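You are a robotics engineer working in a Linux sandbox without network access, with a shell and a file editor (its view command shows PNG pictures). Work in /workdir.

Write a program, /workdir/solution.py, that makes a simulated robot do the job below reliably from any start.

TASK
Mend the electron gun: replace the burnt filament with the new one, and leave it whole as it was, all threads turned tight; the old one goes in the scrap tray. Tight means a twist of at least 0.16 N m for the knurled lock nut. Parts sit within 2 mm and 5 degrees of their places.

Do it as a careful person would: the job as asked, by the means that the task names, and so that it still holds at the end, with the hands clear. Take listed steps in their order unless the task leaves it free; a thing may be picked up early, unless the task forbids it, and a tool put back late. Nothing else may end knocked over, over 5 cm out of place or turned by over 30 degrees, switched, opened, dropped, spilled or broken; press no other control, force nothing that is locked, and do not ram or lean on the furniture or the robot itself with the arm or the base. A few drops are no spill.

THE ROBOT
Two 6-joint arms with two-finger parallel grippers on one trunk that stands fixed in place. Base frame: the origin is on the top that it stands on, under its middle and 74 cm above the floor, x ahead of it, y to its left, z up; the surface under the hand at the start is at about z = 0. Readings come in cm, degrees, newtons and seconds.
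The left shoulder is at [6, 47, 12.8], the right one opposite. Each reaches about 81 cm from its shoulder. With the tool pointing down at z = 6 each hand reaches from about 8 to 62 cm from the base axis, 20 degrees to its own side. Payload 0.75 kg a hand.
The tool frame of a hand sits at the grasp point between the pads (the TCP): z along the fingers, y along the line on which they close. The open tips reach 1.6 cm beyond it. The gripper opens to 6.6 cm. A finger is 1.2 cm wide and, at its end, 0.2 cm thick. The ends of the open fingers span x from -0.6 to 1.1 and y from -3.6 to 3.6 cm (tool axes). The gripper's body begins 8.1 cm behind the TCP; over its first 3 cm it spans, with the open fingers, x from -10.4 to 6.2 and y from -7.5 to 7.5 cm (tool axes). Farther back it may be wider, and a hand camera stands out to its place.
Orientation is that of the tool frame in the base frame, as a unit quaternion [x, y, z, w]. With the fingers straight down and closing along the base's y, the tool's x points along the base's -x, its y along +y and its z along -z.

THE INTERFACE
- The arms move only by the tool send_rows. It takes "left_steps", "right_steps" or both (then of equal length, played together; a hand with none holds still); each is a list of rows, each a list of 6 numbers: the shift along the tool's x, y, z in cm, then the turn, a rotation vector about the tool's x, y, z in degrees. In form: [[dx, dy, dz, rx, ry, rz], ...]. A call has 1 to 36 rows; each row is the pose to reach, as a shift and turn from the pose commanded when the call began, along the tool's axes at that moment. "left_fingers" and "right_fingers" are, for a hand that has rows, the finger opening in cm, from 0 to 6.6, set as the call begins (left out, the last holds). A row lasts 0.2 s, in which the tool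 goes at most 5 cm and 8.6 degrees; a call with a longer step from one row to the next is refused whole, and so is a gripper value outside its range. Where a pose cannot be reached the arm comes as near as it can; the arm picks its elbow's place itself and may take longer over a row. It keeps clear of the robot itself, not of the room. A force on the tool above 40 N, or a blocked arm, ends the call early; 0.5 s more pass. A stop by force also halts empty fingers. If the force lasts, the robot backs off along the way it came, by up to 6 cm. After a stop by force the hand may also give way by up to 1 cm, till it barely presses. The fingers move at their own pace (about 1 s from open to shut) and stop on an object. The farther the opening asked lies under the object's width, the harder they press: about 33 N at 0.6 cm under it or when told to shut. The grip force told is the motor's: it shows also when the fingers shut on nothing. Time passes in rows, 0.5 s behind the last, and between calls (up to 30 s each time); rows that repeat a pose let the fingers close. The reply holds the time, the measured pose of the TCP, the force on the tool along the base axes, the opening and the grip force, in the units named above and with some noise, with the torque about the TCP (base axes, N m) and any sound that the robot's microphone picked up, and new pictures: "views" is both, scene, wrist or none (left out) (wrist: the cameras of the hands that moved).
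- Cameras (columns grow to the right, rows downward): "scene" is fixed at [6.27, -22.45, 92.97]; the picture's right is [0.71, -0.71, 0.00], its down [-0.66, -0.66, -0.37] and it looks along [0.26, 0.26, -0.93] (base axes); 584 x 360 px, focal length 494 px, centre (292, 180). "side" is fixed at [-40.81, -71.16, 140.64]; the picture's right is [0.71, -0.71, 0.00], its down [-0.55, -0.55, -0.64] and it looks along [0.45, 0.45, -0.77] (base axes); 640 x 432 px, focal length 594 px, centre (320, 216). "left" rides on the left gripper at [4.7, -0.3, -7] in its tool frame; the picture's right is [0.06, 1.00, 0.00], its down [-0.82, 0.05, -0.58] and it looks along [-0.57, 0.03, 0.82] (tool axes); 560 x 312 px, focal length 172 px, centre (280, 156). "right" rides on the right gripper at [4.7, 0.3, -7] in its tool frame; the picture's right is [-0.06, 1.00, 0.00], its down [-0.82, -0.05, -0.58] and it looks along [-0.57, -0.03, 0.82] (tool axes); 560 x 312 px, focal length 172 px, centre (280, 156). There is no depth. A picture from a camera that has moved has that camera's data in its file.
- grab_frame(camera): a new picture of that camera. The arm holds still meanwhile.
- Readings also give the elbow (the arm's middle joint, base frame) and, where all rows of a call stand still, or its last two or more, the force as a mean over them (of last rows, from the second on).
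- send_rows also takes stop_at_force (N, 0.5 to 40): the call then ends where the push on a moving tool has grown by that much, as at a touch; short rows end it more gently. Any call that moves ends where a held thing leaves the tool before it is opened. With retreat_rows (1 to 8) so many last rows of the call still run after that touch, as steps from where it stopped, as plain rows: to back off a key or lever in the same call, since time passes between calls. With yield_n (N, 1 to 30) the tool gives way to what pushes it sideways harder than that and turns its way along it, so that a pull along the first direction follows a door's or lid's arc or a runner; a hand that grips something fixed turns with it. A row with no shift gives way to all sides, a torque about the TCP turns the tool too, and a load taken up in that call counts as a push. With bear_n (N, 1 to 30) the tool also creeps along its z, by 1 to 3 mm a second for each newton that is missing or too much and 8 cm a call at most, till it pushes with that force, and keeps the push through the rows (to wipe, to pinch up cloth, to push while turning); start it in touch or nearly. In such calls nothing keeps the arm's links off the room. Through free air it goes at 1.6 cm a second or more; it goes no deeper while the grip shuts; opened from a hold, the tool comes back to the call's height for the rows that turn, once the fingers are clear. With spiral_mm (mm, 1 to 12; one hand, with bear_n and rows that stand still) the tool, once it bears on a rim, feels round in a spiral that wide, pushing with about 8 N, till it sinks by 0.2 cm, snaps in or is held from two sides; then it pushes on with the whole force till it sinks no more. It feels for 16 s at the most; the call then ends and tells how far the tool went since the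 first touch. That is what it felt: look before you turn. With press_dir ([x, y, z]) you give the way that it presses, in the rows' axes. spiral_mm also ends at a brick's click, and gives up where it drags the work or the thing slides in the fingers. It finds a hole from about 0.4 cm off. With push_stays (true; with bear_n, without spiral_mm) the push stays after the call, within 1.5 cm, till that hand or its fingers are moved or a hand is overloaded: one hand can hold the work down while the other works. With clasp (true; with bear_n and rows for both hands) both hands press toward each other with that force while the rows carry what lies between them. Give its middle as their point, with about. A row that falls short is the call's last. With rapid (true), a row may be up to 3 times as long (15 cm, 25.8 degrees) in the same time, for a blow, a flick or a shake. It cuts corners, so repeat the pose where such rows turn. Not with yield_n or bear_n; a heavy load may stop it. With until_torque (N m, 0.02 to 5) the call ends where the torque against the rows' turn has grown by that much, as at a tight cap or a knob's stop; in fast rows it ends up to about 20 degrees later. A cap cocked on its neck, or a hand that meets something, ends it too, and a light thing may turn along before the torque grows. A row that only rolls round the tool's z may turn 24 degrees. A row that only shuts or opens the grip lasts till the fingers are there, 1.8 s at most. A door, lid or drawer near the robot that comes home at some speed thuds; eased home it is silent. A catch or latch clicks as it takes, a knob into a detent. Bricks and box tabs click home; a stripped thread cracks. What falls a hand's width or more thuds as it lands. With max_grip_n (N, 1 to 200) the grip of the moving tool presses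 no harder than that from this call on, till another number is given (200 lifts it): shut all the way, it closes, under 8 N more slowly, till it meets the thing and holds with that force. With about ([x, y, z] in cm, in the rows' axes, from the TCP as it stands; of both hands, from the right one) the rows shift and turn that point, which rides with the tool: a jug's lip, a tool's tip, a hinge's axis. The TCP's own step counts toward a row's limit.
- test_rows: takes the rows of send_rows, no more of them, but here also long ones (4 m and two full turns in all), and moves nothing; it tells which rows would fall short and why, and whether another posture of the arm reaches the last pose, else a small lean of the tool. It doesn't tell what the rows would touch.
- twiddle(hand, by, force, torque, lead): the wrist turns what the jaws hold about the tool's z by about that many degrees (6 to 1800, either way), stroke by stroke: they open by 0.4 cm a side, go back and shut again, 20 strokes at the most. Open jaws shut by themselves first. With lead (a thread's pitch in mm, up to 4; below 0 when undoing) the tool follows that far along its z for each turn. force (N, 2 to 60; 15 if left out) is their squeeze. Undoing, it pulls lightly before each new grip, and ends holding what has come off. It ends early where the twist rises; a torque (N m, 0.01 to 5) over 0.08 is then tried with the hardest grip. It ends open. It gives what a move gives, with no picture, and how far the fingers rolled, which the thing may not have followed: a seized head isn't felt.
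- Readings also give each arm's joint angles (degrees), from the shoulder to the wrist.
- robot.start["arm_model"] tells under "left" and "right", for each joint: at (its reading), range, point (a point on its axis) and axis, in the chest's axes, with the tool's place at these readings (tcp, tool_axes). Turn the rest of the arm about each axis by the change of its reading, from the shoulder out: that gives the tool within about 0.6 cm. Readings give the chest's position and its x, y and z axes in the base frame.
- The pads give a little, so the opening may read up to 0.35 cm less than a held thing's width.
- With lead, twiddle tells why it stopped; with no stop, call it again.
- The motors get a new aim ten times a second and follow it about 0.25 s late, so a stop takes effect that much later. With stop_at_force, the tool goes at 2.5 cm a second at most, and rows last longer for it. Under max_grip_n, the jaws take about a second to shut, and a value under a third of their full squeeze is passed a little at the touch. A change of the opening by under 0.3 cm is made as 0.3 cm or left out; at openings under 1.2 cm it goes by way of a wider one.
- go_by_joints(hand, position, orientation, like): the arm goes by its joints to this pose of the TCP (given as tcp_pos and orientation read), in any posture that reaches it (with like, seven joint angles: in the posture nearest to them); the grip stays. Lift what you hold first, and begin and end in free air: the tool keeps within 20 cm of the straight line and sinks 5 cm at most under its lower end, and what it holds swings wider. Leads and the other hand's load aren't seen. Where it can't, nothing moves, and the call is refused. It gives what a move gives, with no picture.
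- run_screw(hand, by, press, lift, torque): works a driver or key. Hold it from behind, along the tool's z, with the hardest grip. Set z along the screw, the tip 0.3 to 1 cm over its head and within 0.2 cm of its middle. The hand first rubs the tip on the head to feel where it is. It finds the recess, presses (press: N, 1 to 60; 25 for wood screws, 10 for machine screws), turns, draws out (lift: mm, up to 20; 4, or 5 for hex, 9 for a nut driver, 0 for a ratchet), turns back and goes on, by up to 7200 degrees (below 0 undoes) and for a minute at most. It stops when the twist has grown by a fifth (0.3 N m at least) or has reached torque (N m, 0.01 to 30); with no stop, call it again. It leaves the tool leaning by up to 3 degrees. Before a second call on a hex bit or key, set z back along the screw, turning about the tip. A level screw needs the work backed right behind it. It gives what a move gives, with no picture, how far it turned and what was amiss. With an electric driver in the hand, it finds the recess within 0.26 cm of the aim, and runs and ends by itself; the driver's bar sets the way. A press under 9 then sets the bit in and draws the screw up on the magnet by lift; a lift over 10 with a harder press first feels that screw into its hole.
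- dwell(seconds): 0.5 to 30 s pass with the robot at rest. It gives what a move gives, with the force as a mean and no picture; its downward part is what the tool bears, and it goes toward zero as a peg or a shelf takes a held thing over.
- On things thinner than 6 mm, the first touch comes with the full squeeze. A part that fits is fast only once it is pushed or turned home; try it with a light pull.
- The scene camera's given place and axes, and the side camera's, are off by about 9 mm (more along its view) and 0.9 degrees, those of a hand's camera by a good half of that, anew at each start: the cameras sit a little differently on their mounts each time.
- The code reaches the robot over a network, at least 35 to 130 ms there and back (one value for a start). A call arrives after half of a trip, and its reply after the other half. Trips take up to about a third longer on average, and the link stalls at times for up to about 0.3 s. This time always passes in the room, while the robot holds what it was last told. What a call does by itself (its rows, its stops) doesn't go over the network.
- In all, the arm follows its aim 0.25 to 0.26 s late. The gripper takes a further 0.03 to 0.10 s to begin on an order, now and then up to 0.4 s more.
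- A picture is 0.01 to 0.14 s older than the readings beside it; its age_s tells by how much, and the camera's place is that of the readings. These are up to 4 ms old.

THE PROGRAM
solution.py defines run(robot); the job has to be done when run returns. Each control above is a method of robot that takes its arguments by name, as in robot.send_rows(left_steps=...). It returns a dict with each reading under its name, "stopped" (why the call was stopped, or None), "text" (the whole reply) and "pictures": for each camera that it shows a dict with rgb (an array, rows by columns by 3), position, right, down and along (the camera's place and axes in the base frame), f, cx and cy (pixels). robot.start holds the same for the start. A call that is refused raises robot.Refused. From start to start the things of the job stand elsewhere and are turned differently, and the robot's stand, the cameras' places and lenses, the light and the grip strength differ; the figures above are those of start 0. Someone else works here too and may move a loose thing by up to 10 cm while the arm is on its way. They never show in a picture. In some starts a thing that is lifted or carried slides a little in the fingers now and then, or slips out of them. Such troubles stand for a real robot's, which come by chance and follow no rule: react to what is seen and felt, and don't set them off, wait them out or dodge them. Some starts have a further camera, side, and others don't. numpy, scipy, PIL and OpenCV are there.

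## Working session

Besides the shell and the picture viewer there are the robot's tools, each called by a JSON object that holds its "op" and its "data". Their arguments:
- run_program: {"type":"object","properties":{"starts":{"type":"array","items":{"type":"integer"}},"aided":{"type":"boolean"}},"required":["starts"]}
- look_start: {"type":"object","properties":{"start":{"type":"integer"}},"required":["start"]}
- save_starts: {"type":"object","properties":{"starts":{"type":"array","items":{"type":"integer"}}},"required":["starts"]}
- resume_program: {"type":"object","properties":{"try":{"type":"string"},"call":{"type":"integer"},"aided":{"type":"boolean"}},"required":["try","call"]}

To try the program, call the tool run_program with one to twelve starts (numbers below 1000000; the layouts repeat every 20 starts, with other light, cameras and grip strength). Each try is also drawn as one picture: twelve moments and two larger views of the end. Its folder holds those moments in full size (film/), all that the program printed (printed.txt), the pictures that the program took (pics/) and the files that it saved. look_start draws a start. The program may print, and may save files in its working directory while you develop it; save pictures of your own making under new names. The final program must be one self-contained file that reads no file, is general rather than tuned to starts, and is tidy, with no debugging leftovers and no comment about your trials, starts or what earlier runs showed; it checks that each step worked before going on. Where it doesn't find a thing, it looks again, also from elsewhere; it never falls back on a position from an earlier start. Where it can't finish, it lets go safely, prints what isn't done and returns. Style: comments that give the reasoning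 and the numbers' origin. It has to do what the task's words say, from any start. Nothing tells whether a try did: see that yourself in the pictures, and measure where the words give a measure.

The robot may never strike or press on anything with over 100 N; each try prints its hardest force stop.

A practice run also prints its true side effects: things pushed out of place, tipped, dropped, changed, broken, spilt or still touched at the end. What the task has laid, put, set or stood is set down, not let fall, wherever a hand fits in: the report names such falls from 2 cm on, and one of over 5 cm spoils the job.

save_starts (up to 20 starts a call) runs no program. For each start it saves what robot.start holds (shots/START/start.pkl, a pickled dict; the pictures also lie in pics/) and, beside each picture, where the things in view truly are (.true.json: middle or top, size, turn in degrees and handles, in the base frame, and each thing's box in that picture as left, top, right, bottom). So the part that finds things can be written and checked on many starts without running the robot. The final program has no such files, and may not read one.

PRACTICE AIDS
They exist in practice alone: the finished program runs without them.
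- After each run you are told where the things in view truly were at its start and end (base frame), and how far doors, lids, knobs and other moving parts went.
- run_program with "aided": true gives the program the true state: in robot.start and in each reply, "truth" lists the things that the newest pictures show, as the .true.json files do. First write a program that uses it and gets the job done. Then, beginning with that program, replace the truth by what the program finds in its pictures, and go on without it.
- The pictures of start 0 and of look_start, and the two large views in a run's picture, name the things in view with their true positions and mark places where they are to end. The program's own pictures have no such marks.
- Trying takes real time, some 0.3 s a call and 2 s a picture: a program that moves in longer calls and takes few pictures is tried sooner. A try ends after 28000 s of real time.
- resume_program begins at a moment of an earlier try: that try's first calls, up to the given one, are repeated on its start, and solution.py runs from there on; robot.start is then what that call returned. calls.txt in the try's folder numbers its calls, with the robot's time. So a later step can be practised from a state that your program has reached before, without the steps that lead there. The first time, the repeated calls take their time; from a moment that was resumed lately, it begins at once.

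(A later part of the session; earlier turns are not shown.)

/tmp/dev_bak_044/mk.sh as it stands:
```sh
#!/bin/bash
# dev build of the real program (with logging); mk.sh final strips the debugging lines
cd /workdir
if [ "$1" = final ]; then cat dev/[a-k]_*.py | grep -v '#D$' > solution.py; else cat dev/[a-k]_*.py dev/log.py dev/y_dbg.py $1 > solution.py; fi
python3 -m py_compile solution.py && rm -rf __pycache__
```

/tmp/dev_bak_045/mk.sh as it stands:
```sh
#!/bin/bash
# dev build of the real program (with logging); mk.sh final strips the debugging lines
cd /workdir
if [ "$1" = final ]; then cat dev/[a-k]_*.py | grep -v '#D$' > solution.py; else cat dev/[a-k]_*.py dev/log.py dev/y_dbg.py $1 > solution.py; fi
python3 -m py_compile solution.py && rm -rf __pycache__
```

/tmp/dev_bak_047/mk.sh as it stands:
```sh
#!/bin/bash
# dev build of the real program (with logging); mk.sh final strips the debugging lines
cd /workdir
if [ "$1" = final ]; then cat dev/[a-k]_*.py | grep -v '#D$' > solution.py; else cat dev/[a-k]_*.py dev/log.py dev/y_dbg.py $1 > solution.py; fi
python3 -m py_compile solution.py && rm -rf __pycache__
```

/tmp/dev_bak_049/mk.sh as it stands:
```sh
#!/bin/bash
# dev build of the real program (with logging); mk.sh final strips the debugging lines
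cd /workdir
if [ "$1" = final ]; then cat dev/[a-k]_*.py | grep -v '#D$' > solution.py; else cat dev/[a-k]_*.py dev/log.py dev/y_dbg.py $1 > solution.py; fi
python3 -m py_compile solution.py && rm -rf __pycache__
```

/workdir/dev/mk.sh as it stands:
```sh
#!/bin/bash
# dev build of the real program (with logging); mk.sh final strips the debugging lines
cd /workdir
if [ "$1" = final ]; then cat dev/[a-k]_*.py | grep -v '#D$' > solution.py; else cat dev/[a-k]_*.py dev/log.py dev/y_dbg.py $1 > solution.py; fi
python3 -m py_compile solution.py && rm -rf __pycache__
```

```bash
cd /workdir && cp -r dev /tmp/dev_bak_050 && dev/mk.sh final && wc solution.py && sed -n 1,520p solution.py
```

```text
 1944 12716 97562 solution.py
import contextlib
import itertools

import cv2
import numpy as np
from scipy import ndimage
from scipy.optimize import least_squares
from scipy.spatial.transform import Rotation

UP = np.array([0.0, 0.0, 1.0])
DOWN = np.diag([-1.0, 1.0, -1.0])   # tool axes with the fingers down, closing along y
TIP = 1.6                           # the fingertips reach this far beyond the TCP
OPEN = 6.6                          # the widest opening


class Trouble(Exception):
    """A step did not work."""


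class Dropped(Trouble):
    """The held part left the fingers."""


class Unreachable(Trouble):
    """The arm cannot get to a pose; nothing has moved."""


FAULTS = (Trouble, ValueError, cv2.error)      # a picture on which a fit breaks down is a failed step too


def turn(rotvec):
    """Rotation matrix of a rotation vector in degrees."""
    return cv2.Rodrigues(np.radians(np.asarray(rotvec, float)))[0]


def angles(matrix):
    """Rotation vector, in degrees, of a rotation matrix."""
    return Rotation.from_matrix(matrix).as_rotvec(degrees=True)


def upright(yaw, pitch=0.0):
    """Tool axes with the hand camera looking towards `yaw`, and the fingers down or raised that way by `pitch`."""
    return turn(UP * yaw) @ DOWN @ turn([0, -pitch, 0])


def heading(R):
    """The yaw of tool axes, as `upright` takes it."""
    return np.degrees(np.arctan2(-R[0, 1], R[1, 1]))


def pitched(R):
    """Whether the fingers are well off the vertical."""
    return R[2, 2] > -0.96


def unit(v):
    return v / np.linalg.norm(v, axis=-1, keepdims=True)


def wrap(angle, period=360.0):
    return (angle + period / 2) % period - period / 2


def at(xy, z):
    return np.array([xy[0], xy[1], z], float)


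# ------------------------------------------------------------------ the arms

class Arm:
    """One arm, steered in joint space so that friction and offsets can be made up for."""

    JOINTS = [0, 1, 3, 4, 5, 6]     # the third of the seven readings is a dummy
    # A joint trails its aim by this many degrees while it slides (friction over stiffness).
    SLACK = np.array([0.23, 0.58, 0.42, 0.15, 0.12, 0.25])
    # The joints' travel in an approach: well over their slack, and nearly straight down.
    STROKE = np.array([0.8, 1.2, 1.4, 0.8, -2.6, 1.2])

    def __init__(self, robot, side):
        self.robot, self.side = robot, side
        self.sign = 1 if side == "right" else -1
        model = robot.start["arm_model"][side]
        chest = at((0, 0), robot.start["chest position"][2])
        self.zero = np.array(model["at"])[self.JOINTS]
        self.limits = np.array(model["range"])[self.JOINTS]
        self.axes = unit(np.array(model["axis"])[self.JOINTS])
        self.points = np.array(model["point"])[self.JOINTS] + chest
        self.home = np.array(model["tcp"]) + chest, Rotation.from_matrix(np.array(model["tool_axes"]).T).as_matrix()
        self.leftward = -np.sign(self.axes[5] @ self.home[1][:, 2])     # the last joint's sense, from above
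        self.gripped = 0.0                      # the opening at which the fingers took what they hold
        self.offset = np.zeros(6)               # true joint angle minus its reading
        self.base = np.zeros(3)                 # how far the shoulder is from where it is told
        self.take(robot.start)
        self.aim = self.q.copy()                # the commanded pose, as joint angles
        self.bias = np.zeros(6)                 # aim minus angle at which a joint feels no pull
        self.trim = np.zeros(6)                 # what the last approaches fell short by
        picture = robot.start["pictures"][side]
        p, R = self.home
        self.mount = R.T @ (picture["position"] - p), R.T @ camera_axes(picture)
        self.mount_error = np.zeros(6)          # the camera's shift and turn, in tool axes

    def fk(self, q, jacobian=False):
        R, t, lines = np.eye(3), self.base, []
        for axis, point, angle in zip(self.axes, self.points, q - self.zero):
            lines.append((R @ axis, R @ point + t))
            step = turn(axis * angle)
            t = t + R @ (point - step @ point)
            R = R @ step
        p = R @ self.home[0] + t
        if not jacobian:
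            return p, R @ self.home[1]
        axes, points = np.array(lines).transpose(1, 0, 2)
        return p, R @ self.home[1], np.vstack([np.radians(np.cross(axes, p - points)).T, axes.T])

    def ik(self, p, R, q):
        """Joint angles near q that give the pose, or None."""
        q = np.array(q, float)
        for _ in range(40):
            here, axes, J = self.fk(q, True)
            miss = np.r_[p - here, angles(R @ axes.T)]
            if np.abs(miss).max() < 1e-3:
                return q
            step = np.linalg.solve(J.T @ J + 1e-6 * np.eye(6), J.T @ miss)
            q += step / max(1.0, np.abs(step).max() / 15)
        return None

    def take(self, reply):
        """Keep a reply's readings. The TCP is told more finely than the joints, so it sets q."""
        self.reply = reply
        q = np.array(reply[self.side + "_joint angles"])[self.JOINTS]
        p, R, J = self.fk(q, True)
        self.q = q + np.linalg.solve(J[:3].T @ J[:3] + 0.1 * np.eye(6),
                                     J[:3].T @ (self.base + reply[self.side + "_tcp_pos"] - p))
        self.force = np.array(reply.get(self.side + "_mean force", reply[self.side + "_force"]))
        self.torque = np.array(reply[self.side + "_ft_torque"])
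        self.width = reply[self.side + "_width"]

    @property
    def pose(self):
        """Where the tool truly is."""
        return self.fk(self.q + self.offset)

    @property
    def wound(self):
        """How far the wrist is turned to the left, as seen from above."""
        return self.leftward * self.q[5]

    def solve(self, p, R, seed=None):
        """Joint readings at which the tool truly has this pose, or None if out of reach."""
        q = self.ik(p, R, (self.q if seed is None else seed) + self.offset)
        if q is None:
            return None
        q = q - self.offset
        q[5] = wrap(q[5])
        # Below 22 degrees the elbow is nearly stretched and the rows start to fall short.
        if q[2] < 22 or (q < self.limits[:, 0] + 3).any() or (q > self.limits[:, 1] - 3).any():
            return None
        return q

    def can_work(self, p, R):
        """Whether it reaches a pose with the wrist clear of its stops and of its dead point.

        A pitched hand's wrist swings fast as the tool rises, so the way up is tried as well.
        """
        poses = [self.solve(p + UP * up, R, self.zero) for up in ((0, 4.5) if pitched(R) else (0,))]
        return all(q is not None and abs(q[5]) < 160 and (abs(q[4]) > 20 or not pitched(R)) for q in poses)

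    def reachable(self, p, R):
        """The place p, drawn in towards the shoulder as far as is needed to reach it at ease."""
        inward = unit(at(self.points[1] - p, 0))
        for by in np.arange(0, 10, 0.5):
            q = self.solve(p + by * inward, R)
            if q is not None and q[2] > 27:
                return p + by * inward
        return p

    def send(self, aims, fingers=None, **options):
        """Play commanded joint angles as rows. False if a stop that the options ask for ended them."""
        for first in range(0, len(aims), 36):
            p0, R0 = self.fk(self.aim)
            batch = aims[first:first + 36]
            rows = [np.r_[R0.T @ (p - p0), angles(R0.T @ R)].tolist() for p, R in map(self.fk, batch)]
            call = {self.side + "_steps": rows, **options}
            if fingers is not None and first == 0:
                call[self.side + "_fingers"], self.gripped = float(min(fingers, OPEN)), 0.0
            try:
                self.take(self.robot.send_rows(**call))
            except self.robot.Refused as refusal:
                raise Trouble(f"a move of the {self.side} arm was refused: {refusal}") from None
            self.aim = np.array(batch[-1])
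            why = self.reply["stopped"] or ("out of reach" if "out of reach" in self.reply["text"] else "")
            if why:
                # After a stop the robot takes the measured pose as the commanded one.
                self.aim, self.bias, self.trim = self.q.copy(), np.zeros(6), np.zeros(6)
            if "left the tool" in why or self.width < self.gripped - 0.6:
                self.gripped = 0.0
                raise Dropped(f"the part left the {self.side} hand")
            if why and not options:
                raise Trouble(f"the {self.side} arm was stopped: {why}")
            if why:
                return False
        return True

    def track(self, path, fingers=None):
        """Lead the joints along a path: each aim runs ahead by the slack of the way it moves."""
        start, lead, aims = self.q, self.aim - self.q, []
        way = np.zeros(6)
        for k, q in enumerate(path):
            ahead = path[min(k + 2, len(path) - 1)] - (path[k - 1] if k else start)
            way = np.where(np.abs(ahead) > 0.05, np.sign(ahead), way)
            new = self.bias + way * self.SLACK
            if k == 0 and np.abs(new - lead).max() > 0.5:
                aims.append(start + lead + 0.8 * (new - lead))      # take up the slack first
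            aims.append(q + new)
        self.send(aims + aims[-1:], fingers)
        slid = np.abs(path[-1] - path[max(0, len(path) - 5)]) > 0.4
        self.bias += slid * 0.5 * np.clip(path[-1] - self.q, -0.5, 0.5)

    def line(self, p, R, step=2.5, level=lambda point: -np.inf):
        """Joint path of a straight move that eases out, which makes its end repeatable.

        `level` gives the least height at each place on the way.
        """
        goal, (p0, R0) = self.solve(p, R), self.pose
        if goal is None:
            raise Unreachable(f"the {self.side} arm cannot reach {np.round(p, 1)}")
        # The roll is counted on the last joint, so that it goes the way that has room.
        roll = goal[5] - self.q[5]
        unrolled = self.fk(np.r_[goal[:5], self.q[5]] + self.offset)[1]
        swing = angles(unrolled @ R0.T)
        length = max(np.linalg.norm(p - p0) / step, (np.linalg.norm(swing) + abs(roll)) / 7)
        speeds = [0.5] + [1.0] * int(np.ceil(length - 2)) + [0.75, 0.5, 0.25, 0.08]
        path, q = [], self.q
        for share in np.cumsum(speeds) / np.sum(speeds):
            point = p0 + share * (p - p0)
            q = self.ik(at(point, max(point[2], level(point))), turn(swing * share) @ R0, q + self.offset)
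            if q is None or q[2] < 16:
                raise Unreachable(f"the {self.side} arm cannot go straight to {np.round(p, 1)}")
            q = q - self.offset
            path.append(q + [0, 0, 0, 0, 0, share * roll])
        return path

    def move(self, p, R=None, fingers=None, **way):
        self.track(self.line(np.asarray(p, float), self.pose[1] if R is None else R, **way), fingers)

    def sinking(self):
        """The turn of the shoulder alone that sinks the tool by 1 cm (and tips it by about a degree)."""
        return -np.eye(6)[1] / self.fk(self.q, True)[2][2, 1]

    def approach(self, p, R, above=0.0, within=0.04, tries=8):
        """Come to rest where the shoulder alone can sink the tool by `above` cm onto a pose.

        Small steps make the joints stick and slip by a millimetre, but the same eased stroke,
        in which every joint slides, ends alike to 0.3 mm. It starts about 2 cm higher, and is
        repeated with the miss taken off until that is small enough.
        """
        goal = self.solve(p, R)
        if goal is None:
            raise Unreachable(f"the {self.side} arm cannot reach {np.round(p, 1)}")
        start = goal - above * self.sinking()
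        slack = self.SLACK * np.sign(self.STROKE)
        for attempt in range(tries):
            back = self.line(*self.fk(start - self.STROKE + self.offset))
            aims = [q + self.bias - slack * min(1, (k + 1) / 2) for k, q in enumerate(back)]
            aims += [start - self.STROKE * s ** 2 + self.bias + slack + self.trim
                     for s in np.r_[np.linspace(1, 0, 10), 0]]
            self.send(aims)
            if self.presses():
                raise Trouble(f"something is in the way of the {self.side} hand")
            self.trim += (0.8 if attempt == 0 else 0.5) * np.clip(start - self.q, -0.7, 0.7)
            miss = self.landing(p[2]) - p
            if np.linalg.norm(miss) < within and abs(self.q[1] - start[1]) < 0.3:
                break
        return miss

    def presses(self):
        """Whether the tool bears on something. On the way down, friction alone reads up to 5 N."""
        return self.force[2] > 11

    def landing(self, z):
        """Where the shoulder alone would bring the TCP at the height z."""
        return self.fk(self.q + self.offset + self.sinking() * (self.pose[0][2] - z))[0]

    def roll(self, by, step, **options):
        """Turn the last joint alone, to the left as seen from above."""
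        shares = np.linspace(0, 1, int(np.ceil(abs(by) / step)) + 1)[1:]
        return self.send([self.aim + np.eye(6)[5] * self.leftward * by * s for s in shares], **options)

    def shift(self, by, step=0.25):
        """Go on by a short way with the lead of the joints kept as it is."""
        p, R = self.fk(self.aim + self.offset)
        count = int(np.ceil(np.linalg.norm(by) / step)) + 1
        shares = 1 - np.linspace(1, 0, count + 1)[1:] ** 1.5
        self.send([self.ik(p + s * np.asarray(by), R, self.aim + self.offset) - self.offset for s in shares])

    def lower(self, z, step=0.15):
        """Sink till the TCP is at z or something bears it. True if it is borne.

        Only the shoulder moves; friction holds the other joints, so the tool doesn't jitter
        sideways. In free air it sticks and slips. It is borne once it lags 3 mm (6 N) more than
        it did before any slip.
        """
        start, down, sent, lag, free = self.pose[0][2], self.sinking(), 0.0, 0.0, []
        aim = np.where(down != 0, self.aim, self.q + self.bias)
        self.send([aim] * 2)
        while self.pose[0][2] > z + 0.03:
            height, sent = self.pose[0][2], sent + step
            self.send([aim + down * (sent - step * share) for share in (0.4, 0, 0)])
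            if height - self.pose[0][2] > 0.1:
                free.append(lag)
            lag = sent - (start - self.pose[0][2])
            if lag > 0.3 + min(max(free) if len(free) > 1 else 0.25, 0.35):
                return True
        return False

    def tug(self):
        """Pull upward, lightly. True if the held thing comes along.

        A free tool lags up to 4 mm behind its aim; at 6 mm it pulls with some 15 N.
        """
        (p, R), start, aim = self.pose, self.q, self.aim
        way = self.ik(p + UP, R, start + self.offset) - self.offset - start
        lead = self.bias + np.sign(way) * self.SLACK * (np.abs(way) > 0.2)
        for by in np.arange(0.3, 1.0, 0.15):
            self.send([start + lead + way * (by - less) for less in (0.15, 0.05, 0, 0)])
            rise = self.pose[0][2] - p[2]
            if rise > 0.3 or by - rise > 0.55:
                break
        if rise < 0.2:
            self.send([aim] * 2)
        return rise >= 0.2

    def relax(self):
        """Take the lead off all joints, so that the hand neither pushes nor pulls."""
        self.send([self.q + self.bias] * 2)

    def fingers(self, opening):
        self.send([self.aim] * 2, fingers=opening)

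    def shut(self, least, most):
        """Shut the fingers. True if they hold something of such a width; the pads give by up to 0.35 cm."""
        self.fingers(0)
        self.gripped = self.width if least - 0.4 < self.width < most + 0.25 else 0.0
        return self.gripped > 0

    def look(self):
        return HandView(self.robot.grab_frame(camera=self.side)["pictures"][self.side], self)


# ------------------------------------------------------------------ pictures

def camera_axes(picture):
    return Rotation.from_matrix(np.array([picture[k] for k in ("right", "down", "along")]).T).as_matrix()


def behind(solids, points, eye):
    """Which points the cylinders (radius, from, to) about the z axis hide from the eye."""
    way, hidden = eye - points, np.zeros(len(points), bool)
    nearest = -(points[:, :2] * way[:, :2]).sum(1) / np.maximum((way[:, :2] ** 2).sum(1), 1e-9)
    for radius, low, high in solids:
        ends = np.sort((np.array([low, high]) - points[:, 2:]) / way[:, 2:], axis=1)
        start = np.maximum(ends[:, 0], 0.01)
        passing = points + np.clip(nearest, start, ends[:, 1])[:, None] * way
        hidden |= (ends[:, 1] > start) & (np.linalg.norm(passing[:, :2], axis=1) < radius + 0.01)
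    return hidden


class View:
    """A picture with the place and axes of its camera."""

    def __init__(self, picture):
        rgb = np.asarray(picture["rgb"], np.float32)[..., :3]
        # Most of the dull middle tones are the grey mat, so their median tells the colour cast.
        middle = rgb[(np.abs(rgb.mean(2) - 90) < 58) & (rgb.max(2) < 1.8 * rgb.min(2))][::7]
        self.rgb = rgb / np.median(middle / middle.mean(1, keepdims=True), axis=0)
        self.smooth = cv2.GaussianBlur(self.rgb, (0, 0), 0.5)
        self.f = picture["f"]
        self.centre = np.array([picture["cx"], picture["cy"]]) - 0.5    # pixels count from their middles
        self.place, self.axes = np.array(picture["position"], float), camera_axes(picture)
        self.blocks = []        # (pose, solids) of what is known to stand in the way

    def project(self, points):
        local = (np.asarray(points) - self.place) @ self.axes
        return local[..., :2] / np.maximum(local[..., 2:], 1e-3) * self.f + self.centre

    def ray(self, pixels):
        flat = (np.asarray(pixels, float) - self.centre) / self.f
        return unit(np.concatenate([flat, np.ones(flat.shape[:-1] + (1,))], -1) @ self.axes.T)

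    def on_level(self, pixels, z):
        """Where the pixels' rays meet the height z."""
        rays = self.ray(pixels)
        return self.place + rays * (z - self.place[2]) / np.minimum(rays[..., 2:], -1e-3)

    def scale(self, point):
        """Pixels to the centimetre at a point."""
        return self.f / ((np.asarray(point) - self.place) @ self.axes[:, 2])

    def inside(self, pixels, margin=0):
        height, width = self.rgb.shape[:2]
        return ((pixels >= margin) & (pixels <= np.array([width, height]) - 1 - margin)).all(-1)

    def sample(self, pixels, image=None):
        """The picture's values between its pixels; `pixels` is a table of (column, row)."""
        return cv2.remap(self.smooth if image is None else image, np.asarray(pixels, np.float32), None,
                         cv2.INTER_LINEAR, borderMode=cv2.BORDER_REPLICATE)

    def silhouette(self, points):
        """A mask of the pixels that a body with these corners covers."""
        mask, pixels = np.zeros(self.rgb.shape[:2], np.uint8), self.project(points)
        if self.inside(pixels).any():
            cv2.fillConvexPoly(mask, cv2.convexHull(np.clip(pixels, -1e4, 1e4).round().astype(np.int32)), 1)
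        return mask

    def shows(self, points):
        shows = self.inside(self.project(points), 3) & ((points - self.place) @ self.axes[:, 2] > 1)
        for pose, solids in self.blocks:
            shows &= ~behind(solids, (points - pose.p) @ pose.R, (self.place - pose.p) @ pose.R)
        return shows


class HandView(View):
    """A hand camera's picture; its place follows the arm's calibration."""

    def __init__(self, picture, arm):
        super().__init__(picture)
        self.arm = arm
        # The picture tells the hand's turn most finely. Its place is the TCP's reading, as for moves.
        self.q = arm.ik(arm.fk(arm.q)[0], self.axes @ arm.mount[1].T, arm.q)
        self.width = arm.width
        self.update()

    def update(self):
        arm = self.arm
        self.tcp, self.tool = arm.fk(self.q + arm.offset)
        self.place = self.tcp + self.tool @ (arm.mount[0] + arm.mount_error[:3])
        self.axes = self.tool @ turn(arm.mount_error[3:]) @ arm.mount[1]

    def shows(self, points):
        """Also leaves out what lies behind the fingers, judged where a ray passes their tips."""
        eye, local = (self.place - self.tcp) @ self.tool, (points - self.tcp) @ self.tool
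        share = np.minimum(1, (TIP + 0.2 - eye[2]) / np.maximum(local[..., 2:] - eye[2], 1e-3))
        x, y, _ = np.moveaxis(eye + share * (local - eye), -1, 0)
        y = np.abs(y) - self.width / 2
        return super().shows(points) & ((y < -0.08) | (x > 0.9 + 0.15 * y))


def patches(mask, least=4):
    """The pixels (column, row) of each connected patch of a mask."""
    labels, _ = ndimage.label(mask)
    for k, box in enumerate(ndimage.find_objects(labels)):
        rows, columns = np.nonzero(labels[box] == k + 1)
        if len(rows) >= least:
            yield np.c_[columns + box[1].start, rows + box[0].start]


def colour_mask(view, name):
    """The pixels of a colour. The ratios leave room for the cameras' casts."""
    r, g, b = view.smooth.transpose(2, 0, 1)
    mat, glare = np.percentile(view.smooth.mean(2), 45), (r > 225) & (r > 1.2 * b)
    return {"red": (r > 60) & (r > 1.55 * g) & (r > 1.5 * b) & (g < 1.35 * b + 10),
            "copper": (r > 90) & (r > 1.15 * g) & (g > 1.12 * b) & (r > 1.45 * b) | glare,
            "brass": (r > 70) & (g > 0.6 * r) & (g < 1.15 * r) & (b < 0.68 * g),
            "brown": (r > 1.1 * mat) & (r > 1.1 * b) & (r < 1.5 * b) & (r > g) & (g > b),
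            "bright": (np.minimum(r, b) > min(1.45 * mat + 25, 190))}[name]


def share_of(view, points, colour):
    """The share of the points that show in a colour."""
    return view.sample(view.project(points)[None], colour_mask(view, colour).astype(np.uint8)).mean()


def bright_spots(view):
    """Middles and areas of the small bright patches that have an even, dark ground all round."""
    grey = view.rgb.min(2).astype(np.float32)
    ground = cv2.morphologyEx(cv2.GaussianBlur(grey, (0, 0), 1), cv2.MORPH_OPEN, np.ones((27, 27)))
    found = []
    for pixels in patches(grey > 1.35 * ground + 30, 10):
        low, high = pixels.min(0) - 4, pixels.max(0) + 5
        if len(pixels) > 600 or not view.inside(np.array([low, high])).all():
            continue
        window = grey[low[1]:high[1], low[0]:high[0]]
        core = np.zeros(window.shape, bool)
        core[tuple((pixels - low).T[::-1])] = True
        near = ndimage.binary_dilation(core, iterations=2)
        ring = window[ndimage.binary_dilation(near) & ~near]
        dark, bright = np.median(ring), np.median(window[core])
        if np.abs(np.percentile(ring, [4, 96]) - dark).max() > 0.3 * (bright - dark):
            continue
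        share = np.clip((window - dark) / (bright - dark) / 0.6 - 0.2, 0, 1) * near
        found.append([*(low + ndimage.center_of_mass(share)[::-1]), share.sum()])
    return np.array(found).reshape(-1, 3)



# ------------------------------------------------------------------ fitting turned parts to pictures

def circle(count):
    angle = (np.arange(count) + 0.5) * 2 * np.pi / count
    return np.c_[np.cos(angle), np.sin(angle), np.zeros(count)]


class Fit:
    """A part's pose: the middle of its underside and its axes, and how well the pictures agree.

    The swell is the number of pixels by which glare makes the part seem larger. The support is the
    share of its outline that lies on edges; the evidence also counts how long that outline is.
    """

    def __init__(self, p, R=np.eye(3), swell=0.0, support=0.0):
        self.p, self.R, self.swell, self.support = np.array(p, float), R, swell, support
        self.evidence = 0.0

    @property
    def tilt(self):
        return np.degrees(np.arccos(np.clip(self.R[2, 2], -1, 1)))

    @property
    def yaw(self):
        return np.degrees(np.arctan2(self.R[1, 0], self.R[0, 0]))
```

```bash
cd /workdir && sed -n 520,1130p solution.py
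```

```text
        return np.degrees(np.arctan2(self.R[1, 0], self.R[0, 0]))

    def place(self, points):
        return self.p + np.asarray(points) @ self.R.T

    def moved(self, change, frame=np.eye(3)):
        return Fit(self.p + frame @ change[:3], turn(frame @ change[3:6]) @ self.R, self.swell + change[6])

    def within(self, p, R):
        """This pose as seen from the frame (p, R)."""
        return Fit((self.p - p) @ R, R.T @ self.R, self.swell, self.support)

    def carried(self, p, R):
        """This pose, given in the frame (p, R), as seen from the base."""
        return Fit(p + R @ self.p, R @ self.R, self.swell, self.support)


def best(fits):
    return max(fits, key=lambda fit: fit.support)


class Shape:
    """What shows of a turned part.

    solids: the cylinders (radius, from, to) that hide things.
    rims: its edges (radius, height) or (radius, height, x); a hole has a radius below zero.
    wires: dark strokes (from, to) that stand out against the first solid's top.
    """

    def __init__(self, solids, rims, wires=()):
        self.solids = solids
        points, along = [], []
        for radius, height, *x in rims:
            ring = circle(int(26 * abs(radius)) + 10)
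            points.append(abs(radius) * ring + [sum(x), 0, height])
            along.append(np.sign(radius) * np.cross(UP, ring))
        count = sum(map(len, points))
        for start, end in np.array(wires, float):
            points.append(np.linspace(start, end, 11)[1:-1])
            along.append(np.tile(unit(end - start), (9, 1)))
        self.points, self.along = np.vstack(points), np.vstack(along)
        self.wire = np.arange(len(self.points)) >= count

    def edges(self, eye, flanks):
        """The edges that the part itself leaves in view: their points, their directions and which are rims."""
        points, rim = self.points, ~self.wire
        along = self.along * np.sign(eye[2] - points[:, 2:])
        for (radius, low, high), side in itertools.product(self.solids if flanks else (), (1, -1)):
            angle = np.arctan2(eye[1], eye[0]) + side * np.arccos(radius / max(np.linalg.norm(eye[:2]), radius))
            heights = np.arange(low + 0.1, high, 0.2)[:, None] * UP
            points = np.vstack([points, at((radius + 0.015) * np.array([np.cos(angle), np.sin(angle)]), 0) + heights])
            along, rim = np.vstack([along, 0 * heights + side * UP]), np.r_[rim, [True] * len(heights)]
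        radius, _, top = self.solids[0]
        ground = points + (top - points[:, 2:]) / (eye[2] - points[:, 2:]) * (eye - points)
        backed = (np.linalg.norm(ground[:, :2], axis=1) < radius - 0.15) & (eye[2] > top)
        shown = ~behind(self.solids, points, eye) & (rim | backed)
        return points[shown], along[shown], rim[shown]

    def outline(self, view, fit):
        """The points that show, their pixels, the outward normals of their edges and which are rims.

        The straight flanks count only for a part that lies on its side.
        """
        points, along, rim = self.edges((view.place - fit.p) @ fit.R, abs(fit.tilt - 90) < 40)
        shown = view.shows(fit.place(points))
        pixels = view.project(fit.place(points[shown]))
        along = view.project(fit.place((points + 0.01 * along)[shown])) - pixels
        return points[shown], pixels, unit(along[:, ::-1] * [-1, 1] + 1e-9), rim[shown]

    def fit(self, views, start, spread, frame=np.eye(3), guess=None, reaches=(4, 3, 2, 1.5, 1.5)):
        """Draw the outline onto the nearest edges in the pictures, beginning at `guess`.

        `spread` tells how far the pose may be from `start` along and about the axes of `frame`,
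        and how much it may swell.
        """
        spread, change = np.maximum(spread, 1e-3), np.zeros(7)
        if guess is not None:
            change[:6] = np.r_[(guess.p - start.p) @ frame, angles(guess.R @ start.R.T) @ frame]
        for reach in reaches:
            fit, found = start.moved(change, frame), []
            nudged = [start.moved(change + 0.01 * step, frame) for step in np.eye(7)[:6]]
            for view in views:
                points, pixels, normals, rim = self.outline(view, fit)
                if len(points) < 8:
                    continue
                slopes = [((view.project(n.place(points)) - pixels) * normals).sum(1) / 0.01 for n in nudged]
                miss, sure = find_edges(view, pixels + fit.swell * normals * rim[:, None], normals, reach, rim)
                found.append(np.c_[np.array(slopes).T, rim, miss, sure])
            if not found:
                return fit
            found = np.vstack(found)
            rows, miss, sure, step = found[:, :7], found[:, 7], found[:, 8], np.zeros(7)
            for _ in range(4):
                # Neighbouring points err alike, so each counts as if it were off by 0.6 pixels.
                weighted = rows.T * sure / (1 + ((miss - rows @ step) / (0.3 * reach)) ** 2) ** 2 / 0.6 ** 2
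                step = np.linalg.solve(weighted @ rows + np.diag(spread ** -2.0),
                                       weighted @ miss - change / spread ** 2)
            change += step
            hits, rim = (np.abs(miss - rows @ step) < 0.6) * sure, rows[:, 6]
        fit = start.moved(change, frame)
        # Glare can wash out the thin wires, so a wire that is not seen tells little.
        fit.support, fit.evidence = np.average(hits, weights=0.5 + 0.5 * rim), np.sum(hits - 0.1 - 0.3 * rim)
        return fit

    def slide(self, view, start, reach):
        """The pose within `reach` cm, at the same height, whose rims lie best on edges."""
        points, pixels, normals, rim = self.outline(view, start)
        if rim.sum() < 8:
            return start
        middle = start.place(points).mean(0)
        count = int(reach * view.scale(middle) / 1.2) + 1
        shifts = 1.2 * (np.indices((2 * count + 1,) * 2).reshape(2, -1).T[:, None] - count)
        outer, inner = (view.sample(shifts + pixels[rim] + side * normals[rim]) for side in (1, -1))
        slope = np.linalg.norm(outer - inner, axis=2)
        score = (slope / (slope + 40)).mean(1)
        way = view.on_level(view.project(middle) + shifts[np.argmax(score), 0], middle[2]) - middle
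        return Fit(start.p + way, start.R, start.swell, score.max())

    def spin(self, views, start):
        """Turn the pose about its axis till the wires lie on the darkest strokes."""
        spins = np.arange(-90, 90, 3)
        shifts = 0.7 * (np.indices((5, 5)).reshape(2, -1).T[:, None] - 2)
        score = np.zeros(len(spins))
        for view in views:
            dark = cv2.morphologyEx(view.smooth.mean(2), cv2.MORPH_BLACKHAT, np.ones((5, 5)))
            for k, spin in enumerate(spins):
                _, pixels, _, rim = self.outline(view, Fit(start.p, start.R @ turn(UP * spin)))
                if not rim.all():
                    score[k] += np.sqrt(view.sample(shifts + pixels[~rim], dark)).sum(1).max()
        return Fit(start.p, start.R @ turn(UP * spins[np.argmax(score)]), start.swell)


def find_edges(view, pixels, normals, reach, rim):
    """How far along each normal the nearest edge (or dark stroke, if not `rim`) lies, and how sure it is."""
    steps = np.arange(-np.ceil(reach * 4) - 8, np.ceil(reach * 4) + 9) / 4
    profile = view.sample(pixels[:, None] + steps[:, None] * normals[:, None])
    grey = profile.mean(2)
    response = np.where(rim[:, None], np.linalg.norm(profile[:, 9:-5] - profile[:, 5:-9], axis=2),
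                        2 * (np.minimum(grey[:, :-14], grey[:, 14:]) - grey[:, 7:-7]))
    steps, inner = steps[8:-8], response[:, 1:-1]
    peaks = inner * ((inner >= response[:, :-2]) & (inner >= response[:, 2:]))
    chosen = np.argmax(peaks / (1 + (steps / reach) ** 2), axis=1)
    height = peaks[np.arange(len(chosen)), chosen]
    # The middle of a peak's upper part is steadier than its very top.
    share = (np.maximum(inner - 0.6 * height[:, None], 0) + 1e-9) * (np.abs(steps - steps[chosen, None]) < 1.1)
    return (share * steps).sum(1) / share.sum(1), np.clip((height - 4) / 10, 0, 1)

# ------------------------------------------------------------------ the parts of the gun

class Part(Shape):
    """A loose part. Heights are those of its underside, in cm.

    width: across the wall that the fingers take; waist: the height of that wall's middle;
    grip: the TCP's height over the underside; seat: where it sits on the gun;
    mouth: where it first meets what guides it there; foot: how far its pins reach below it.
    """

    def __init__(self, name, colour, width, grip, seat, mouth, solids, rims, wires=(), foot=0.0, waist=None):
        super().__init__(solids, rims, wires)
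        self.plain = Shape(solids, rims)
        self.name, self.colour, self.width, self.grip = name, colour, width, grip
        self.seat, self.mouth, self.foot = seat, mouth, foot
        self.radius, _, self.face = solids[0]
        self.waist = waist or self.face / 2
        self.height = self.points[:, 2].max()
        self.hull = np.vstack([self.points, [PIN_X, 0, -foot], [-PIN_X, 0, -foot]])

    def middle(self, fit):
        return fit.place(UP * self.waist)

    def span(self, fit):
        """The heights of its lowest and its highest point."""
        z = fit.place(self.hull)[:, 2]
        return z.min(), z.max()

    def resting(self, xy, floor, R):
        """The pose with these axes in which it touches a floor, with its middle over xy."""
        return Fit(at(xy - self.waist * R[:2, 2], floor - (self.hull @ R[2]).min()), R)

    def turned_over(self, fit):
        return Fit(fit.place(UP * self.face), fit.R @ turn([180, 0, 0]), fit.swell, fit.support)

    def grip_point(self, fit, R=DOWN):
        """Where the TCP goes to take the part. If it has toppled, the fingertips pass its middle by 5 mm."""
        return self.middle(fit) - R[:, 2] * (self.grip - self.waist if fit.tilt < TOPPLED else TIP - 0.5)


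POST_TOP = 7.22
PIN, PIN_X = 0.8, 0.5       # the filament's pins: their length and their distance from its axis
FALLEN = np.degrees(np.arctan2(PIN, 1.21))     # its tilt when it lies on both pins and its rim
TOPPLED = 45                # beyond this tilt a part counts as lying on its side or on its head
WIRES = [((x, 0, 0.8), (x, 0, 1.4)) for x in (PIN_X, -PIN_X)] + [((x, 0, 1.4), (0, 0, 2.17)) for x in (PIN_X, -PIN_X)]
DISC = dict(width=2.6, grip=1.75, seat=POST_TOP, mouth=POST_TOP + PIN, solids=[(1.29, 0, 0.8)],
            rims=[(1.29, 0.8), (1.29, 0)], wires=WIRES, foot=PIN)

DUST_CAP = Part("dust cap", "red", 4.7, 1.9, 8.22, 9.4, [(2.36, 0.03, 1.97)],
                [(2.36, 1.97), (2.36, 0.03), (-2.05, 0.03)])
NUT = Part("lock nut", "brass", 5.4, 1.9, 6.42, 8.0, [(2.7, 0.03, 1.77)],
           [(2.7, 1.77), (-2.03, 1.77), (2.7, 0.03), (-2.36, 0.03)])
GRID_CAP = Part("grid cap", "bright", 4.0, 2.4, POST_TOP, 8.95, [(2.0, 0, 2.03), (2.22, 0, 0.42)],
                [(2.0, 2.03), (2.22, 0.42), (-0.08, 2.43), (2.18, 0), (-1.8, 0)], waist=1.3)
COLLAR = Part("centring collar", "brass", 3.4, 1.9, POST_TOP, 8.05, [(1.68, 0, 1.17), (1.08, 1.17, 1.5)],
              [(1.68, 1.17), (1.08, 1.5), (-0.86, 1.5), (1.68, 0), (-1.42, 0)])
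SPACER = Part("copper spacer", "copper", 3.4, 1.7, 8.42, 8.75, [(1.68, 0, 0.52)],
              [(1.68, 0.52), (-1.22, 0.52), (1.68, 0), (-1.22, 0)])
# The spacer rides on the collar and is as wide, so the fingers take both at once.
PAIR = Part("collar with its spacer", "copper", 3.4, 1.9, POST_TOP, 8.05, [(1.68, 0, 1.68)],
            [(1.68, 1.68), (-1.22, 1.68), (1.68, 0)])
RINGS = (PAIR, COLLAR, SPACER)
OLD = Part("burnt filament", "brown", **DISC)
NEW = Part("new filament", "bright", **DISC)
POST = Shape([(2.17, -2, 0)], [(2.17, 0), (-0.235, 0, PIN_X), (-0.235, 0, -PIN_X)])

# ------------------------------------------------------------------ the gun as a calibration target

SCREWS = np.array([[-3.8, -5.2], [-3.8, 5.2], [3.8, 5.2], [3.8, -5.2]])   # on the gun's plate
SCREW_Z, SCREW_RADIUS = 1.2, 0.48
CAP_TOP = 10.32


class Survey:
    """Fits the gun's place, the joints' offsets and the cameras' mounts to the plate's screws."""

    # Spread of an arm's unknowns: six joint offsets (degrees), the mount's shift (cm) and turn,
    # and the shoulder's shift.
    SPREAD = np.array([2.0] * 6 + [0.4] * 3 + [0.5] * 3 + [0.5] * 3)

    def __init__(self, xy):
        self.xy, self.yaw = np.array(xy[:2], float), 0.0
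        self.sights = []        # (view, which screws, their pixels)
        self.caps = []          # (view, pixel of the middle of the dust cap's upper rim)
        self.cap = np.zeros(2)  # how far the cap sits off the gun's axis
        self.touches = []       # (arm, joint readings) with the fingertips on the cap

    def screws(self):
        return at(self.xy, 0) + np.c_[SCREWS, [SCREW_Z] * 4] @ turn(UP * self.yaw).T

    def candidates(self, view):
        """The bright spots that are as large as a screw's head, and where they lie."""
        spots = bright_spots(view)
        points = view.on_level(spots[:, :2], SCREW_Z)
        slant = np.abs(view.ray(spots[:, :2])[:, 2]) / (view.ray(spots[:, :2]) @ view.axes[:, 2])
        size = np.sqrt(spots[:, 2] / np.pi / slant) / view.scale(points) / SCREW_RADIUS
        good = (size > 0.75) & (size < 1.45) & (np.linalg.norm(points[:, :2] - self.xy, axis=1) < 13)
        return spots[good, :2], points[good, :2]

    def recognise(self, view):
        """Match the screws in a picture whose camera may still be 2 cm and 6 degrees off."""
        pixels, points = self.candidates(view)
        first, match = not self.sights, None
        for count in (4, 3):
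            for spots in itertools.permutations(range(len(points)), count):
                for which in itertools.combinations(range(4), count):
                    seen, model = points[list(spots)] @ [1, 1j], SCREWS[list(which)] @ [1, 1j]
                    a, b = seen - seen.mean(), model - model.mean()
                    spin = np.vdot(b, a) / np.vdot(b, b)
                    middle = seen.mean() - spin * model.mean()
                    yaw = np.angle(spin, deg=True)
                    # The plate looks the same after half a turn: keep to one of the two.
                    if abs(wrap(yaw - self.yaw)) > (90 if first else 15) or not 0.8 < abs(spin) < 1.25:
                        continue
                    off, miss = abs(middle - self.xy @ [1, 1j]), np.abs(a - spin * b).max()
                    cost = miss + 0.05 * off + 0.3 * (4 - count)
                    if miss < 0.55 and off < 4.5 and (match is None or cost < match[0]):
                        match = cost, np.array(which), pixels[list(spots)], middle, yaw
        if match is None:
            return False
        _, which, pixels, middle, yaw = match
        if first:
            self.xy, self.yaw = np.array([middle.real, middle.imag]), yaw
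        self.sights.append((view, which, pixels))
        return True

    def match(self, view):
        """Take the screws that lie near where they are expected; the mount alone may put them 1 cm off."""
< truncated lines 276-342 >
....mean(0), CAP_TOP - 0.6)
        radius = np.sqrt(len(pixels) / np.pi) / view.scale(point)
        if not 1.7 < radius < 3.3 or np.linalg.norm(point[:2]) > 60:
            continue
        ring = view.project(at(point, 0) + 9.5 * circle(48))
        paper = np.mean(view.sample(ring[None], grey)) / view.rgb[pixels[:, 1], pixels[:, 0], 0].mean()
        found.append((paper, *point[:2]))
    return np.array(min(found)[1:]) if found else None



# ------------------------------------------------------------------ the bench

PLATE, PLATE_TOP = np.array([4.6, 6.0]), 1.0    # half the sides of the gun's plate, and its height
TRAY_FLOOR, TRAY_RIM = 0.4, 2.6
GUN_RADIUS = 2.9        # of the ribbed insulator


class Room:
    """Where the parts are, and where a hand has room: clear of the gun, the camera's pole and the leaflet."""

    CORNER = np.array([-20, -60])   # of a map with cells of 1 cm

    def __init__(self, scene, gun, yaw):
        self.gun, self.yaw, self.tray = gun, yaw, None
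        # The parts that lie on the gun, or may, with the heights that they reach.
        self.stack = {part: part.seat + part.height for part in (OLD, PAIR, GRID_CAP, NUT, DUST_CAP)}
        self.places = {}        # where each part that is off the gun was last put or seen
        self.fallen = set()     # the parts that may lie any way up
        # The scene camera errs by up to 2 cm; the gun, whose place is known by now, tells by how much.
        seen = find_dust_cap(scene)
        self.scene_error = at(seen - gun, 0) if seen is not None and self.from_gun(seen) < 5 else np.zeros(3)
        scene.place = scene.place - self.scene_error
        # Paper is what is bright and over 9 cm wide, with its prints (under 200 cm2). So is the bare table.
        paper = cv2.dilate(colour_mask(scene, "bright").astype(np.uint8), np.ones((3, 3)))
        for pixels in patches(paper == 0, 1):
            paper[pixels[:, 1], pixels[:, 0]] = len(pixels) < 200 * scene.scale(at(gun, 0)) ** 2
        cells = scene.project(np.dstack([*np.indices((110, 120)), np.zeros((110, 120))]) + at(self.CORNER, 0))
        paper = cv2.morphologyEx(scene.sample(cells, paper), cv2.MORPH_OPEN, np.ones((9, 9))) > 0
        self.to_paper = ndimage.distance_transform_edt(~paper) - ndimage.distance_transform_edt(paper)
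        self.to_thing = ndimage.distance_transform_edt((scene.sample(cells, things(scene)) == 0) | paper)

    @property
    def top(self):
        return max([POST_TOP, *self.stack.values()]) + 0.1

    def read(self, distances, points):
        cells = (np.atleast_2d(points)[:, :2] - self.CORNER).T
        return ndimage.map_coordinates(distances, cells, order=1, mode="nearest")

    def from_paper(self, points):
        return self.read(self.to_paper, points)

    def from_gun(self, points):
        return np.linalg.norm(np.asarray(points)[..., :2] - self.gun, axis=-1)

    def from_plate(self, points):
        return (np.abs((np.asarray(points)[..., :2] - self.gun) @ turn(UP * self.yaw)[:2, :2]) - PLATE).max(-1)

    def floors(self, xy):
        """The heights on which a thing that is within 2 cm of xy may lie."""
        floors = [0.0] * int(self.from_plate(xy) > -2) + [PLATE_TOP] * int(self.from_plate(xy) < 2)
        from_tray = np.inf if self.tray is None else np.linalg.norm(xy - self.tray)
        return floors * int(from_tray > 4) + [TRAY_FLOOR] * int(from_tray < 7)

    def ground(self, point):
        """The height to pass over: the gun's top, sloping down to that of the loose things as the fingers taper."""
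        return np.interp(self.from_gun(point), [7, 13], [self.top, 3])

    def crowding(self, p, R, opening):
        """By how much the hand comes nearer than 1 cm to anything in its way (sum of squares)."""
        # The fingers are wedges; the body's outline is rounded off at its corners.
        hand = [(x * (0.6 + 0.12 * h), y * (opening / 2 + 0.2 + 0.37 * h), TIP - h)
                for h in (0, 2, 4, 6) for x in (-1, 1) for y in (-1, 1)]
        body = [(5.5, y, -6) for y in (-1.5, 1.5)]      # the camera
        body += [(x, side * y, -back) for x, y in ((6.2, 3), (2.5, 7.5), (-4, 7.5), (-10.4, 4))
                 for side in (-1, 0, 1) for back in (8.1, 12, 16)[:1 + 2 * pitched(R)]]
        points = p + np.array(hand + body) @ R.T
        z = points[:, 2]
        # Only a pitched hand's body comes down to the loose things, which are up to 3 cm high.
        loose = np.min([self.read(self.to_thing, points) - 1]
                       + [np.linalg.norm(points[:, :2] - xy, axis=1) - 3 for xy in self.places.values()], axis=0)
        gaps = [np.maximum(self.from_gun(points) - GUN_RADIUS, z - self.top + 0.5),
                np.linalg.norm(points[:, :2], axis=1) - np.where(z < 4, 5.5, 2.0),
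                self.from_paper(points) + 0.3 * z,      # the leaflet leans back by 20 degrees
                np.maximum(loose, z - 3)[len(hand):]]
        return np.sum(np.maximum(1 - np.concatenate(gaps), 0) ** 2)

    def hides(self, xy, eye):
        """The share of a small part at xy that the gun hides from a camera."""
        points = at(xy - self.gun, 1.5) + 1.3 * circle(8)
        return behind([(GUN_RADIUS, 0, self.top)], points, eye - at(self.gun, 0)).mean()

    def sightings(self, view, part):
        """The places where a patch of the part's colour and size shows, the likeliest first."""
        z, found = part.foot + part.face, []
        mask = colour_mask(view, part.colour)
        for other, xy in self.places.items():
            if other is not part:
                mask &= view.silhouette(at(xy, other.foot) + other.points * [1.05, 1.05, 1]) == 0
        if part.colour in ("bright", "brown"):
            mask = ndimage.binary_opening(ndimage.binary_closing(mask), iterations=2)
        for pixels in patches(mask, 15):
            points = view.on_level(pixels, z)[:, :2].astype(np.float32)
            xy, radius = cv2.minEnclosingCircle(points)
            size, roundness = radius / part.radius, cv2.contourArea(cv2.convexHull(points)) / (np.pi * radius ** 2)
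            if (0.65 < size < 1.6 and roundness > (0.3 if part in self.fallen else 0.45)
                    and self.from_paper(xy)[0] > 0 and self.from_gun(xy) > GUN_RADIUS + 0.5
                    and 7 < np.linalg.norm(xy) < 60):
                found.append((abs(np.log(size / 1.05)) + 1 - roundness, xy))
        return [np.array(xy) for _, xy in sorted(found)]

    def credible(self, part, fits):
        """The tray's walls and the gun's ribs also have edges, but few that fit; and nothing lies inside the gun."""
        return [fit for fit in fits if fit.evidence > (25 if fit.support > 0.6 else 57)
                and self.from_gun(part.middle(fit)) > GUN_RADIUS]

    def identify(self, part, views, xy):
        """The pose of a part that lies at xy, or up to 4 cm from there; None if the pictures don't show it."""
        near = [spot for view in views[::-1] for spot in self.sightings(view, part) if np.linalg.norm(spot - xy) < 4]
        spots = [xy] + [spot for spot in near if np.linalg.norm(spot - xy) > 1][:1]
        floor = min(self.floors(spots[-1]))
        fits = [locate(part, views, spot, self.floors(spot), 1.5) for spot in spots]
        fits = self.credible(part, fits)
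        if part is not PAIR and (part in self.fallen or near and not likeliest(part, views, fits, floor)):
            fits += self.credible(part, tumbled(part, views, (near or spots)[0], self.floors(spots[-1]), 1.5))
        fit = likeliest(part, views, fits, floor)
        if fit is None or part in self.fallen and mistaken(part, views, fit, floor):
            return None
        if part.foot and FALLEN + 7 < fit.tilt < 60:
            # A filament cannot rest so; but it does rest the other way up, on its rim and its wire, at 132 degrees.
            return part.turned_over(fit)
        return right_end(part, views, fit)


def things(view):
    """A mask of all that is brighter or more coloured than the mat."""
    high, low = view.smooth.max(2), view.smooth.min(2)
    return (colour_mask(view, "bright") | (high - low > 0.25 * high + 12)).astype(np.uint8)


class Clutter:
    """Tells from pictures where things lie on the mat."""

    def __init__(self):
        self.masks = []

    def add(self, view, known=None):
        """Take in a picture; what a body with the corners `known` covers in it tells nothing."""
        self.masks.append((view, things(view), 0 * things(view) if known is None else view.silhouette(known)))

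    def share(self, points):
        """The share of the points at which no picture shows bare mat (of those that show at all)."""
        shown, bare = np.zeros((2, len(points)), bool)
        for view, *masks in self.masks:
            thing, covered = (view.sample(view.project(points)[None], mask)[0] > 0 for mask in masks)
            shows = view.shows(points) & ~covered
            shown |= shows
            bare |= shows & ~thing
        return np.sum(shown & ~bare) / max(shown.sum(), 1)


def find_tray(view):
    """The middle of the yellow tray (12 by 8.5 cm), or of as much of it as shows."""
    found = []
    for pixels in patches(ndimage.binary_closing(colour_mask(view, "brass"), iterations=2), 150):
        xy, sides, _ = cv2.minAreaRect(view.on_level(pixels, TRAY_RIM - 0.5)[:, :2].astype(np.float32))
        misfit = abs(max(sides) - 12) + abs(min(sides) - 8.5)
        if misfit < 7 and max(sides) > 7.5 and np.linalg.norm(xy) < 65:
            found.append((misfit, *xy))
    return np.array(min(found)[1:]) if found else None


def locate(part, views, xy, floors, reach):
    """The pose of a part that stands within `reach` cm of xy, on one of the floors.

    A white disc's outline hardly tells its tilt, so the poses in which it can rest come first:
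    upright or, for a filament, fallen onto its rim. Any other has to fit clearly better.
    """
    rests = [np.eye(3)] + [turn(UP * yaw) @ turn([FALLEN, 0, 0]) for yaw in range(0, 360, 30) if part.foot]
    fits = []
    for floor, R in itertools.product(floors, rests):
        start = part.resting(xy, floor, R)
        stands, slid = start.tilt < 1, part.slide(views[-1], start, reach)
        for fit in (slid, start) if stands else (slid,):
            fit = part.plain.fit(views, fit, [0.5, 0.5, 0.2, 0, 0, 15, 0.3])
            if part.foot:
                fit = part.spin(views, fit) if stands else fit
                fit = part.fit(views, fit, [0.2, 0.2, 0.1, 0, 0, 10, 0.2])
            fits.append(fit)
    fits.sort(key=lambda fit: -fit.support)
    free = best(part.fit(views, fit, [0.5, 0.5, 0.5, 12, 12, 10, 0.2]) for fit in fits[:4])
    return free if free.support > fits[0].support + 0.15 else fits[0]


def tumbled(part, views, xy, floors, reach):
    """Fits of a part that has fallen and may lie any way up; its axis is tried in steps of about 22 degrees."""
    # The spacer is the same on its head, and it stays on the collar only while that is nearly upright.
    steepest, starts = {SPACER: 90, PAIR: 45}.get(part, 180), []
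    for floor, tilt in itertools.product(floors, np.arange(22.5, steepest + 1, 22.5)):
        for yaw in np.linspace(0, 360, int(16 * np.sin(np.radians(tilt))) + 1, endpoint=False):
            start = part.resting(xy, floor, turn(UP * yaw) @ turn([tilt, 0, 0]))
            starts.append(part.plain.slide(views[-1], start, reach))

    def roughly(guesses):
        fits = [part.plain.fit(views, guess, [0.5, 0.5, 0.3, 10, 10, 10, 0.3], reaches=(4, 2)) for guess in guesses]
        return sorted(fits, key=lambda fit: -fit.evidence)

    rough = roughly(sorted(starts, key=lambda fit: -fit.support)[:40])[:8]
    # From the side, one rim is easily taken for the next, so the best fits are also tried shifted along their axes.
    rough += roughly(Fit(fit.place(UP * by), fit.R) for fit in rough[:4] for by in (-0.5, -0.25, 0.25, 0.5))[:3]
    fits = [part.fit(views, part.spin(views, fit) if part.foot else fit, [0.3, 0.3, 0.3, 8, 8, 8, 0.2]) for fit in rough]
    return [fit for fit in fits if fit.tilt < steepest + 10]


def mistaken(part, views, fit, floor):
    """After a fall, the collar and its spacer may lie together or alone; whichever fits best is there."""
    if part not in RINGS:
        return False
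    # A flat ring also fits on the top of a higher one, so what stands on the floor is preferred to what floats.
    low = part.span(fit)[0]
    footings = [(low, 1.0)] + [(floor, 0.9)] * int(low > floor + 0.5)
    for rival, R in [*itertools.product(RINGS, (fit.R, np.eye(3))), (COLLAR, DOWN)]:
        for z, share in footings if rival is not part else ():
            start = rival.slide(views[-1], rival.resting(part.middle(fit)[:2], z, R), 1.0)
            other = rival.fit(views, start, [0.5, 0.5, 0.1, 3, 3, 0, 0.3])
            if (other.evidence > share * fit.evidence and other.support > share * fit.support
                    and has_colour(rival, views, other)):
                return True
    return False


def right_end(part, views, fit):
    """The dust cap's outline is the same on its head. But its top is evenly lit, and its inside is not."""
    if part is not DUST_CAP:
        return fit
    facing = [unit(view.place - part.middle(fit)) @ fit.R[:, 2] for view in views]
    front = np.argmax(np.abs(facing))
    view, top = views[front], facing[front] > 0
    points = fit.place(np.vstack([circle(24) * radius for radius in (0.6, 1.2, 1.7)]) + UP * part.face * top)
    points = points[view.shows(points)]
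    if len(points) < 30:
        return fit
    dark, bright = np.percentile(view.sample(view.project(points)[None]).mean(2), [5, 95])
    return part.turned_over(fit) if (bright > 1.7 * dark) == top else fit     # 1.4 times at most, against 2 at least


def likeliest(part, views, fits, floor):
    """Of the fits that are well supported, in colour and not sunk into the floor, the one with most evidence."""
    fits = [fit for fit in fits
            if fit.support > 0.45 and part.span(fit)[0] > floor - 0.35 and has_colour(part, views, fit)]
    return max(fits, key=lambda fit: fit.evidence, default=None)


def cover(part, view, fit, colour):
    """The share of a part's silhouette that has a colour."""
    return cv2.mean(colour_mask(view, colour).astype(np.uint8), view.silhouette(fit.place(part.points)))[0]


def has_colour(part, views, fit):
    """Glare can wash a colour out, so a very good fit will do instead; only the two filaments are shaped alike."""
    def share(view, colour):
        if abs(fit.tilt - 90) < 30:
            return cover(part, view, fit, colour)
        face = part.face * ((view.place - part.middle(fit)) @ fit.R[:, 2] > 0)
        return share_of(view, fit.place(circle(24) * 0.88 * part.radius + UP * face), colour)

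    if max(share(view, part.colour) for view in views) > 0.4:
        return True
    return fit.support > 0.75 and not (part is NEW or part is OLD and share(views[-1], "bright") > 0.2)
```

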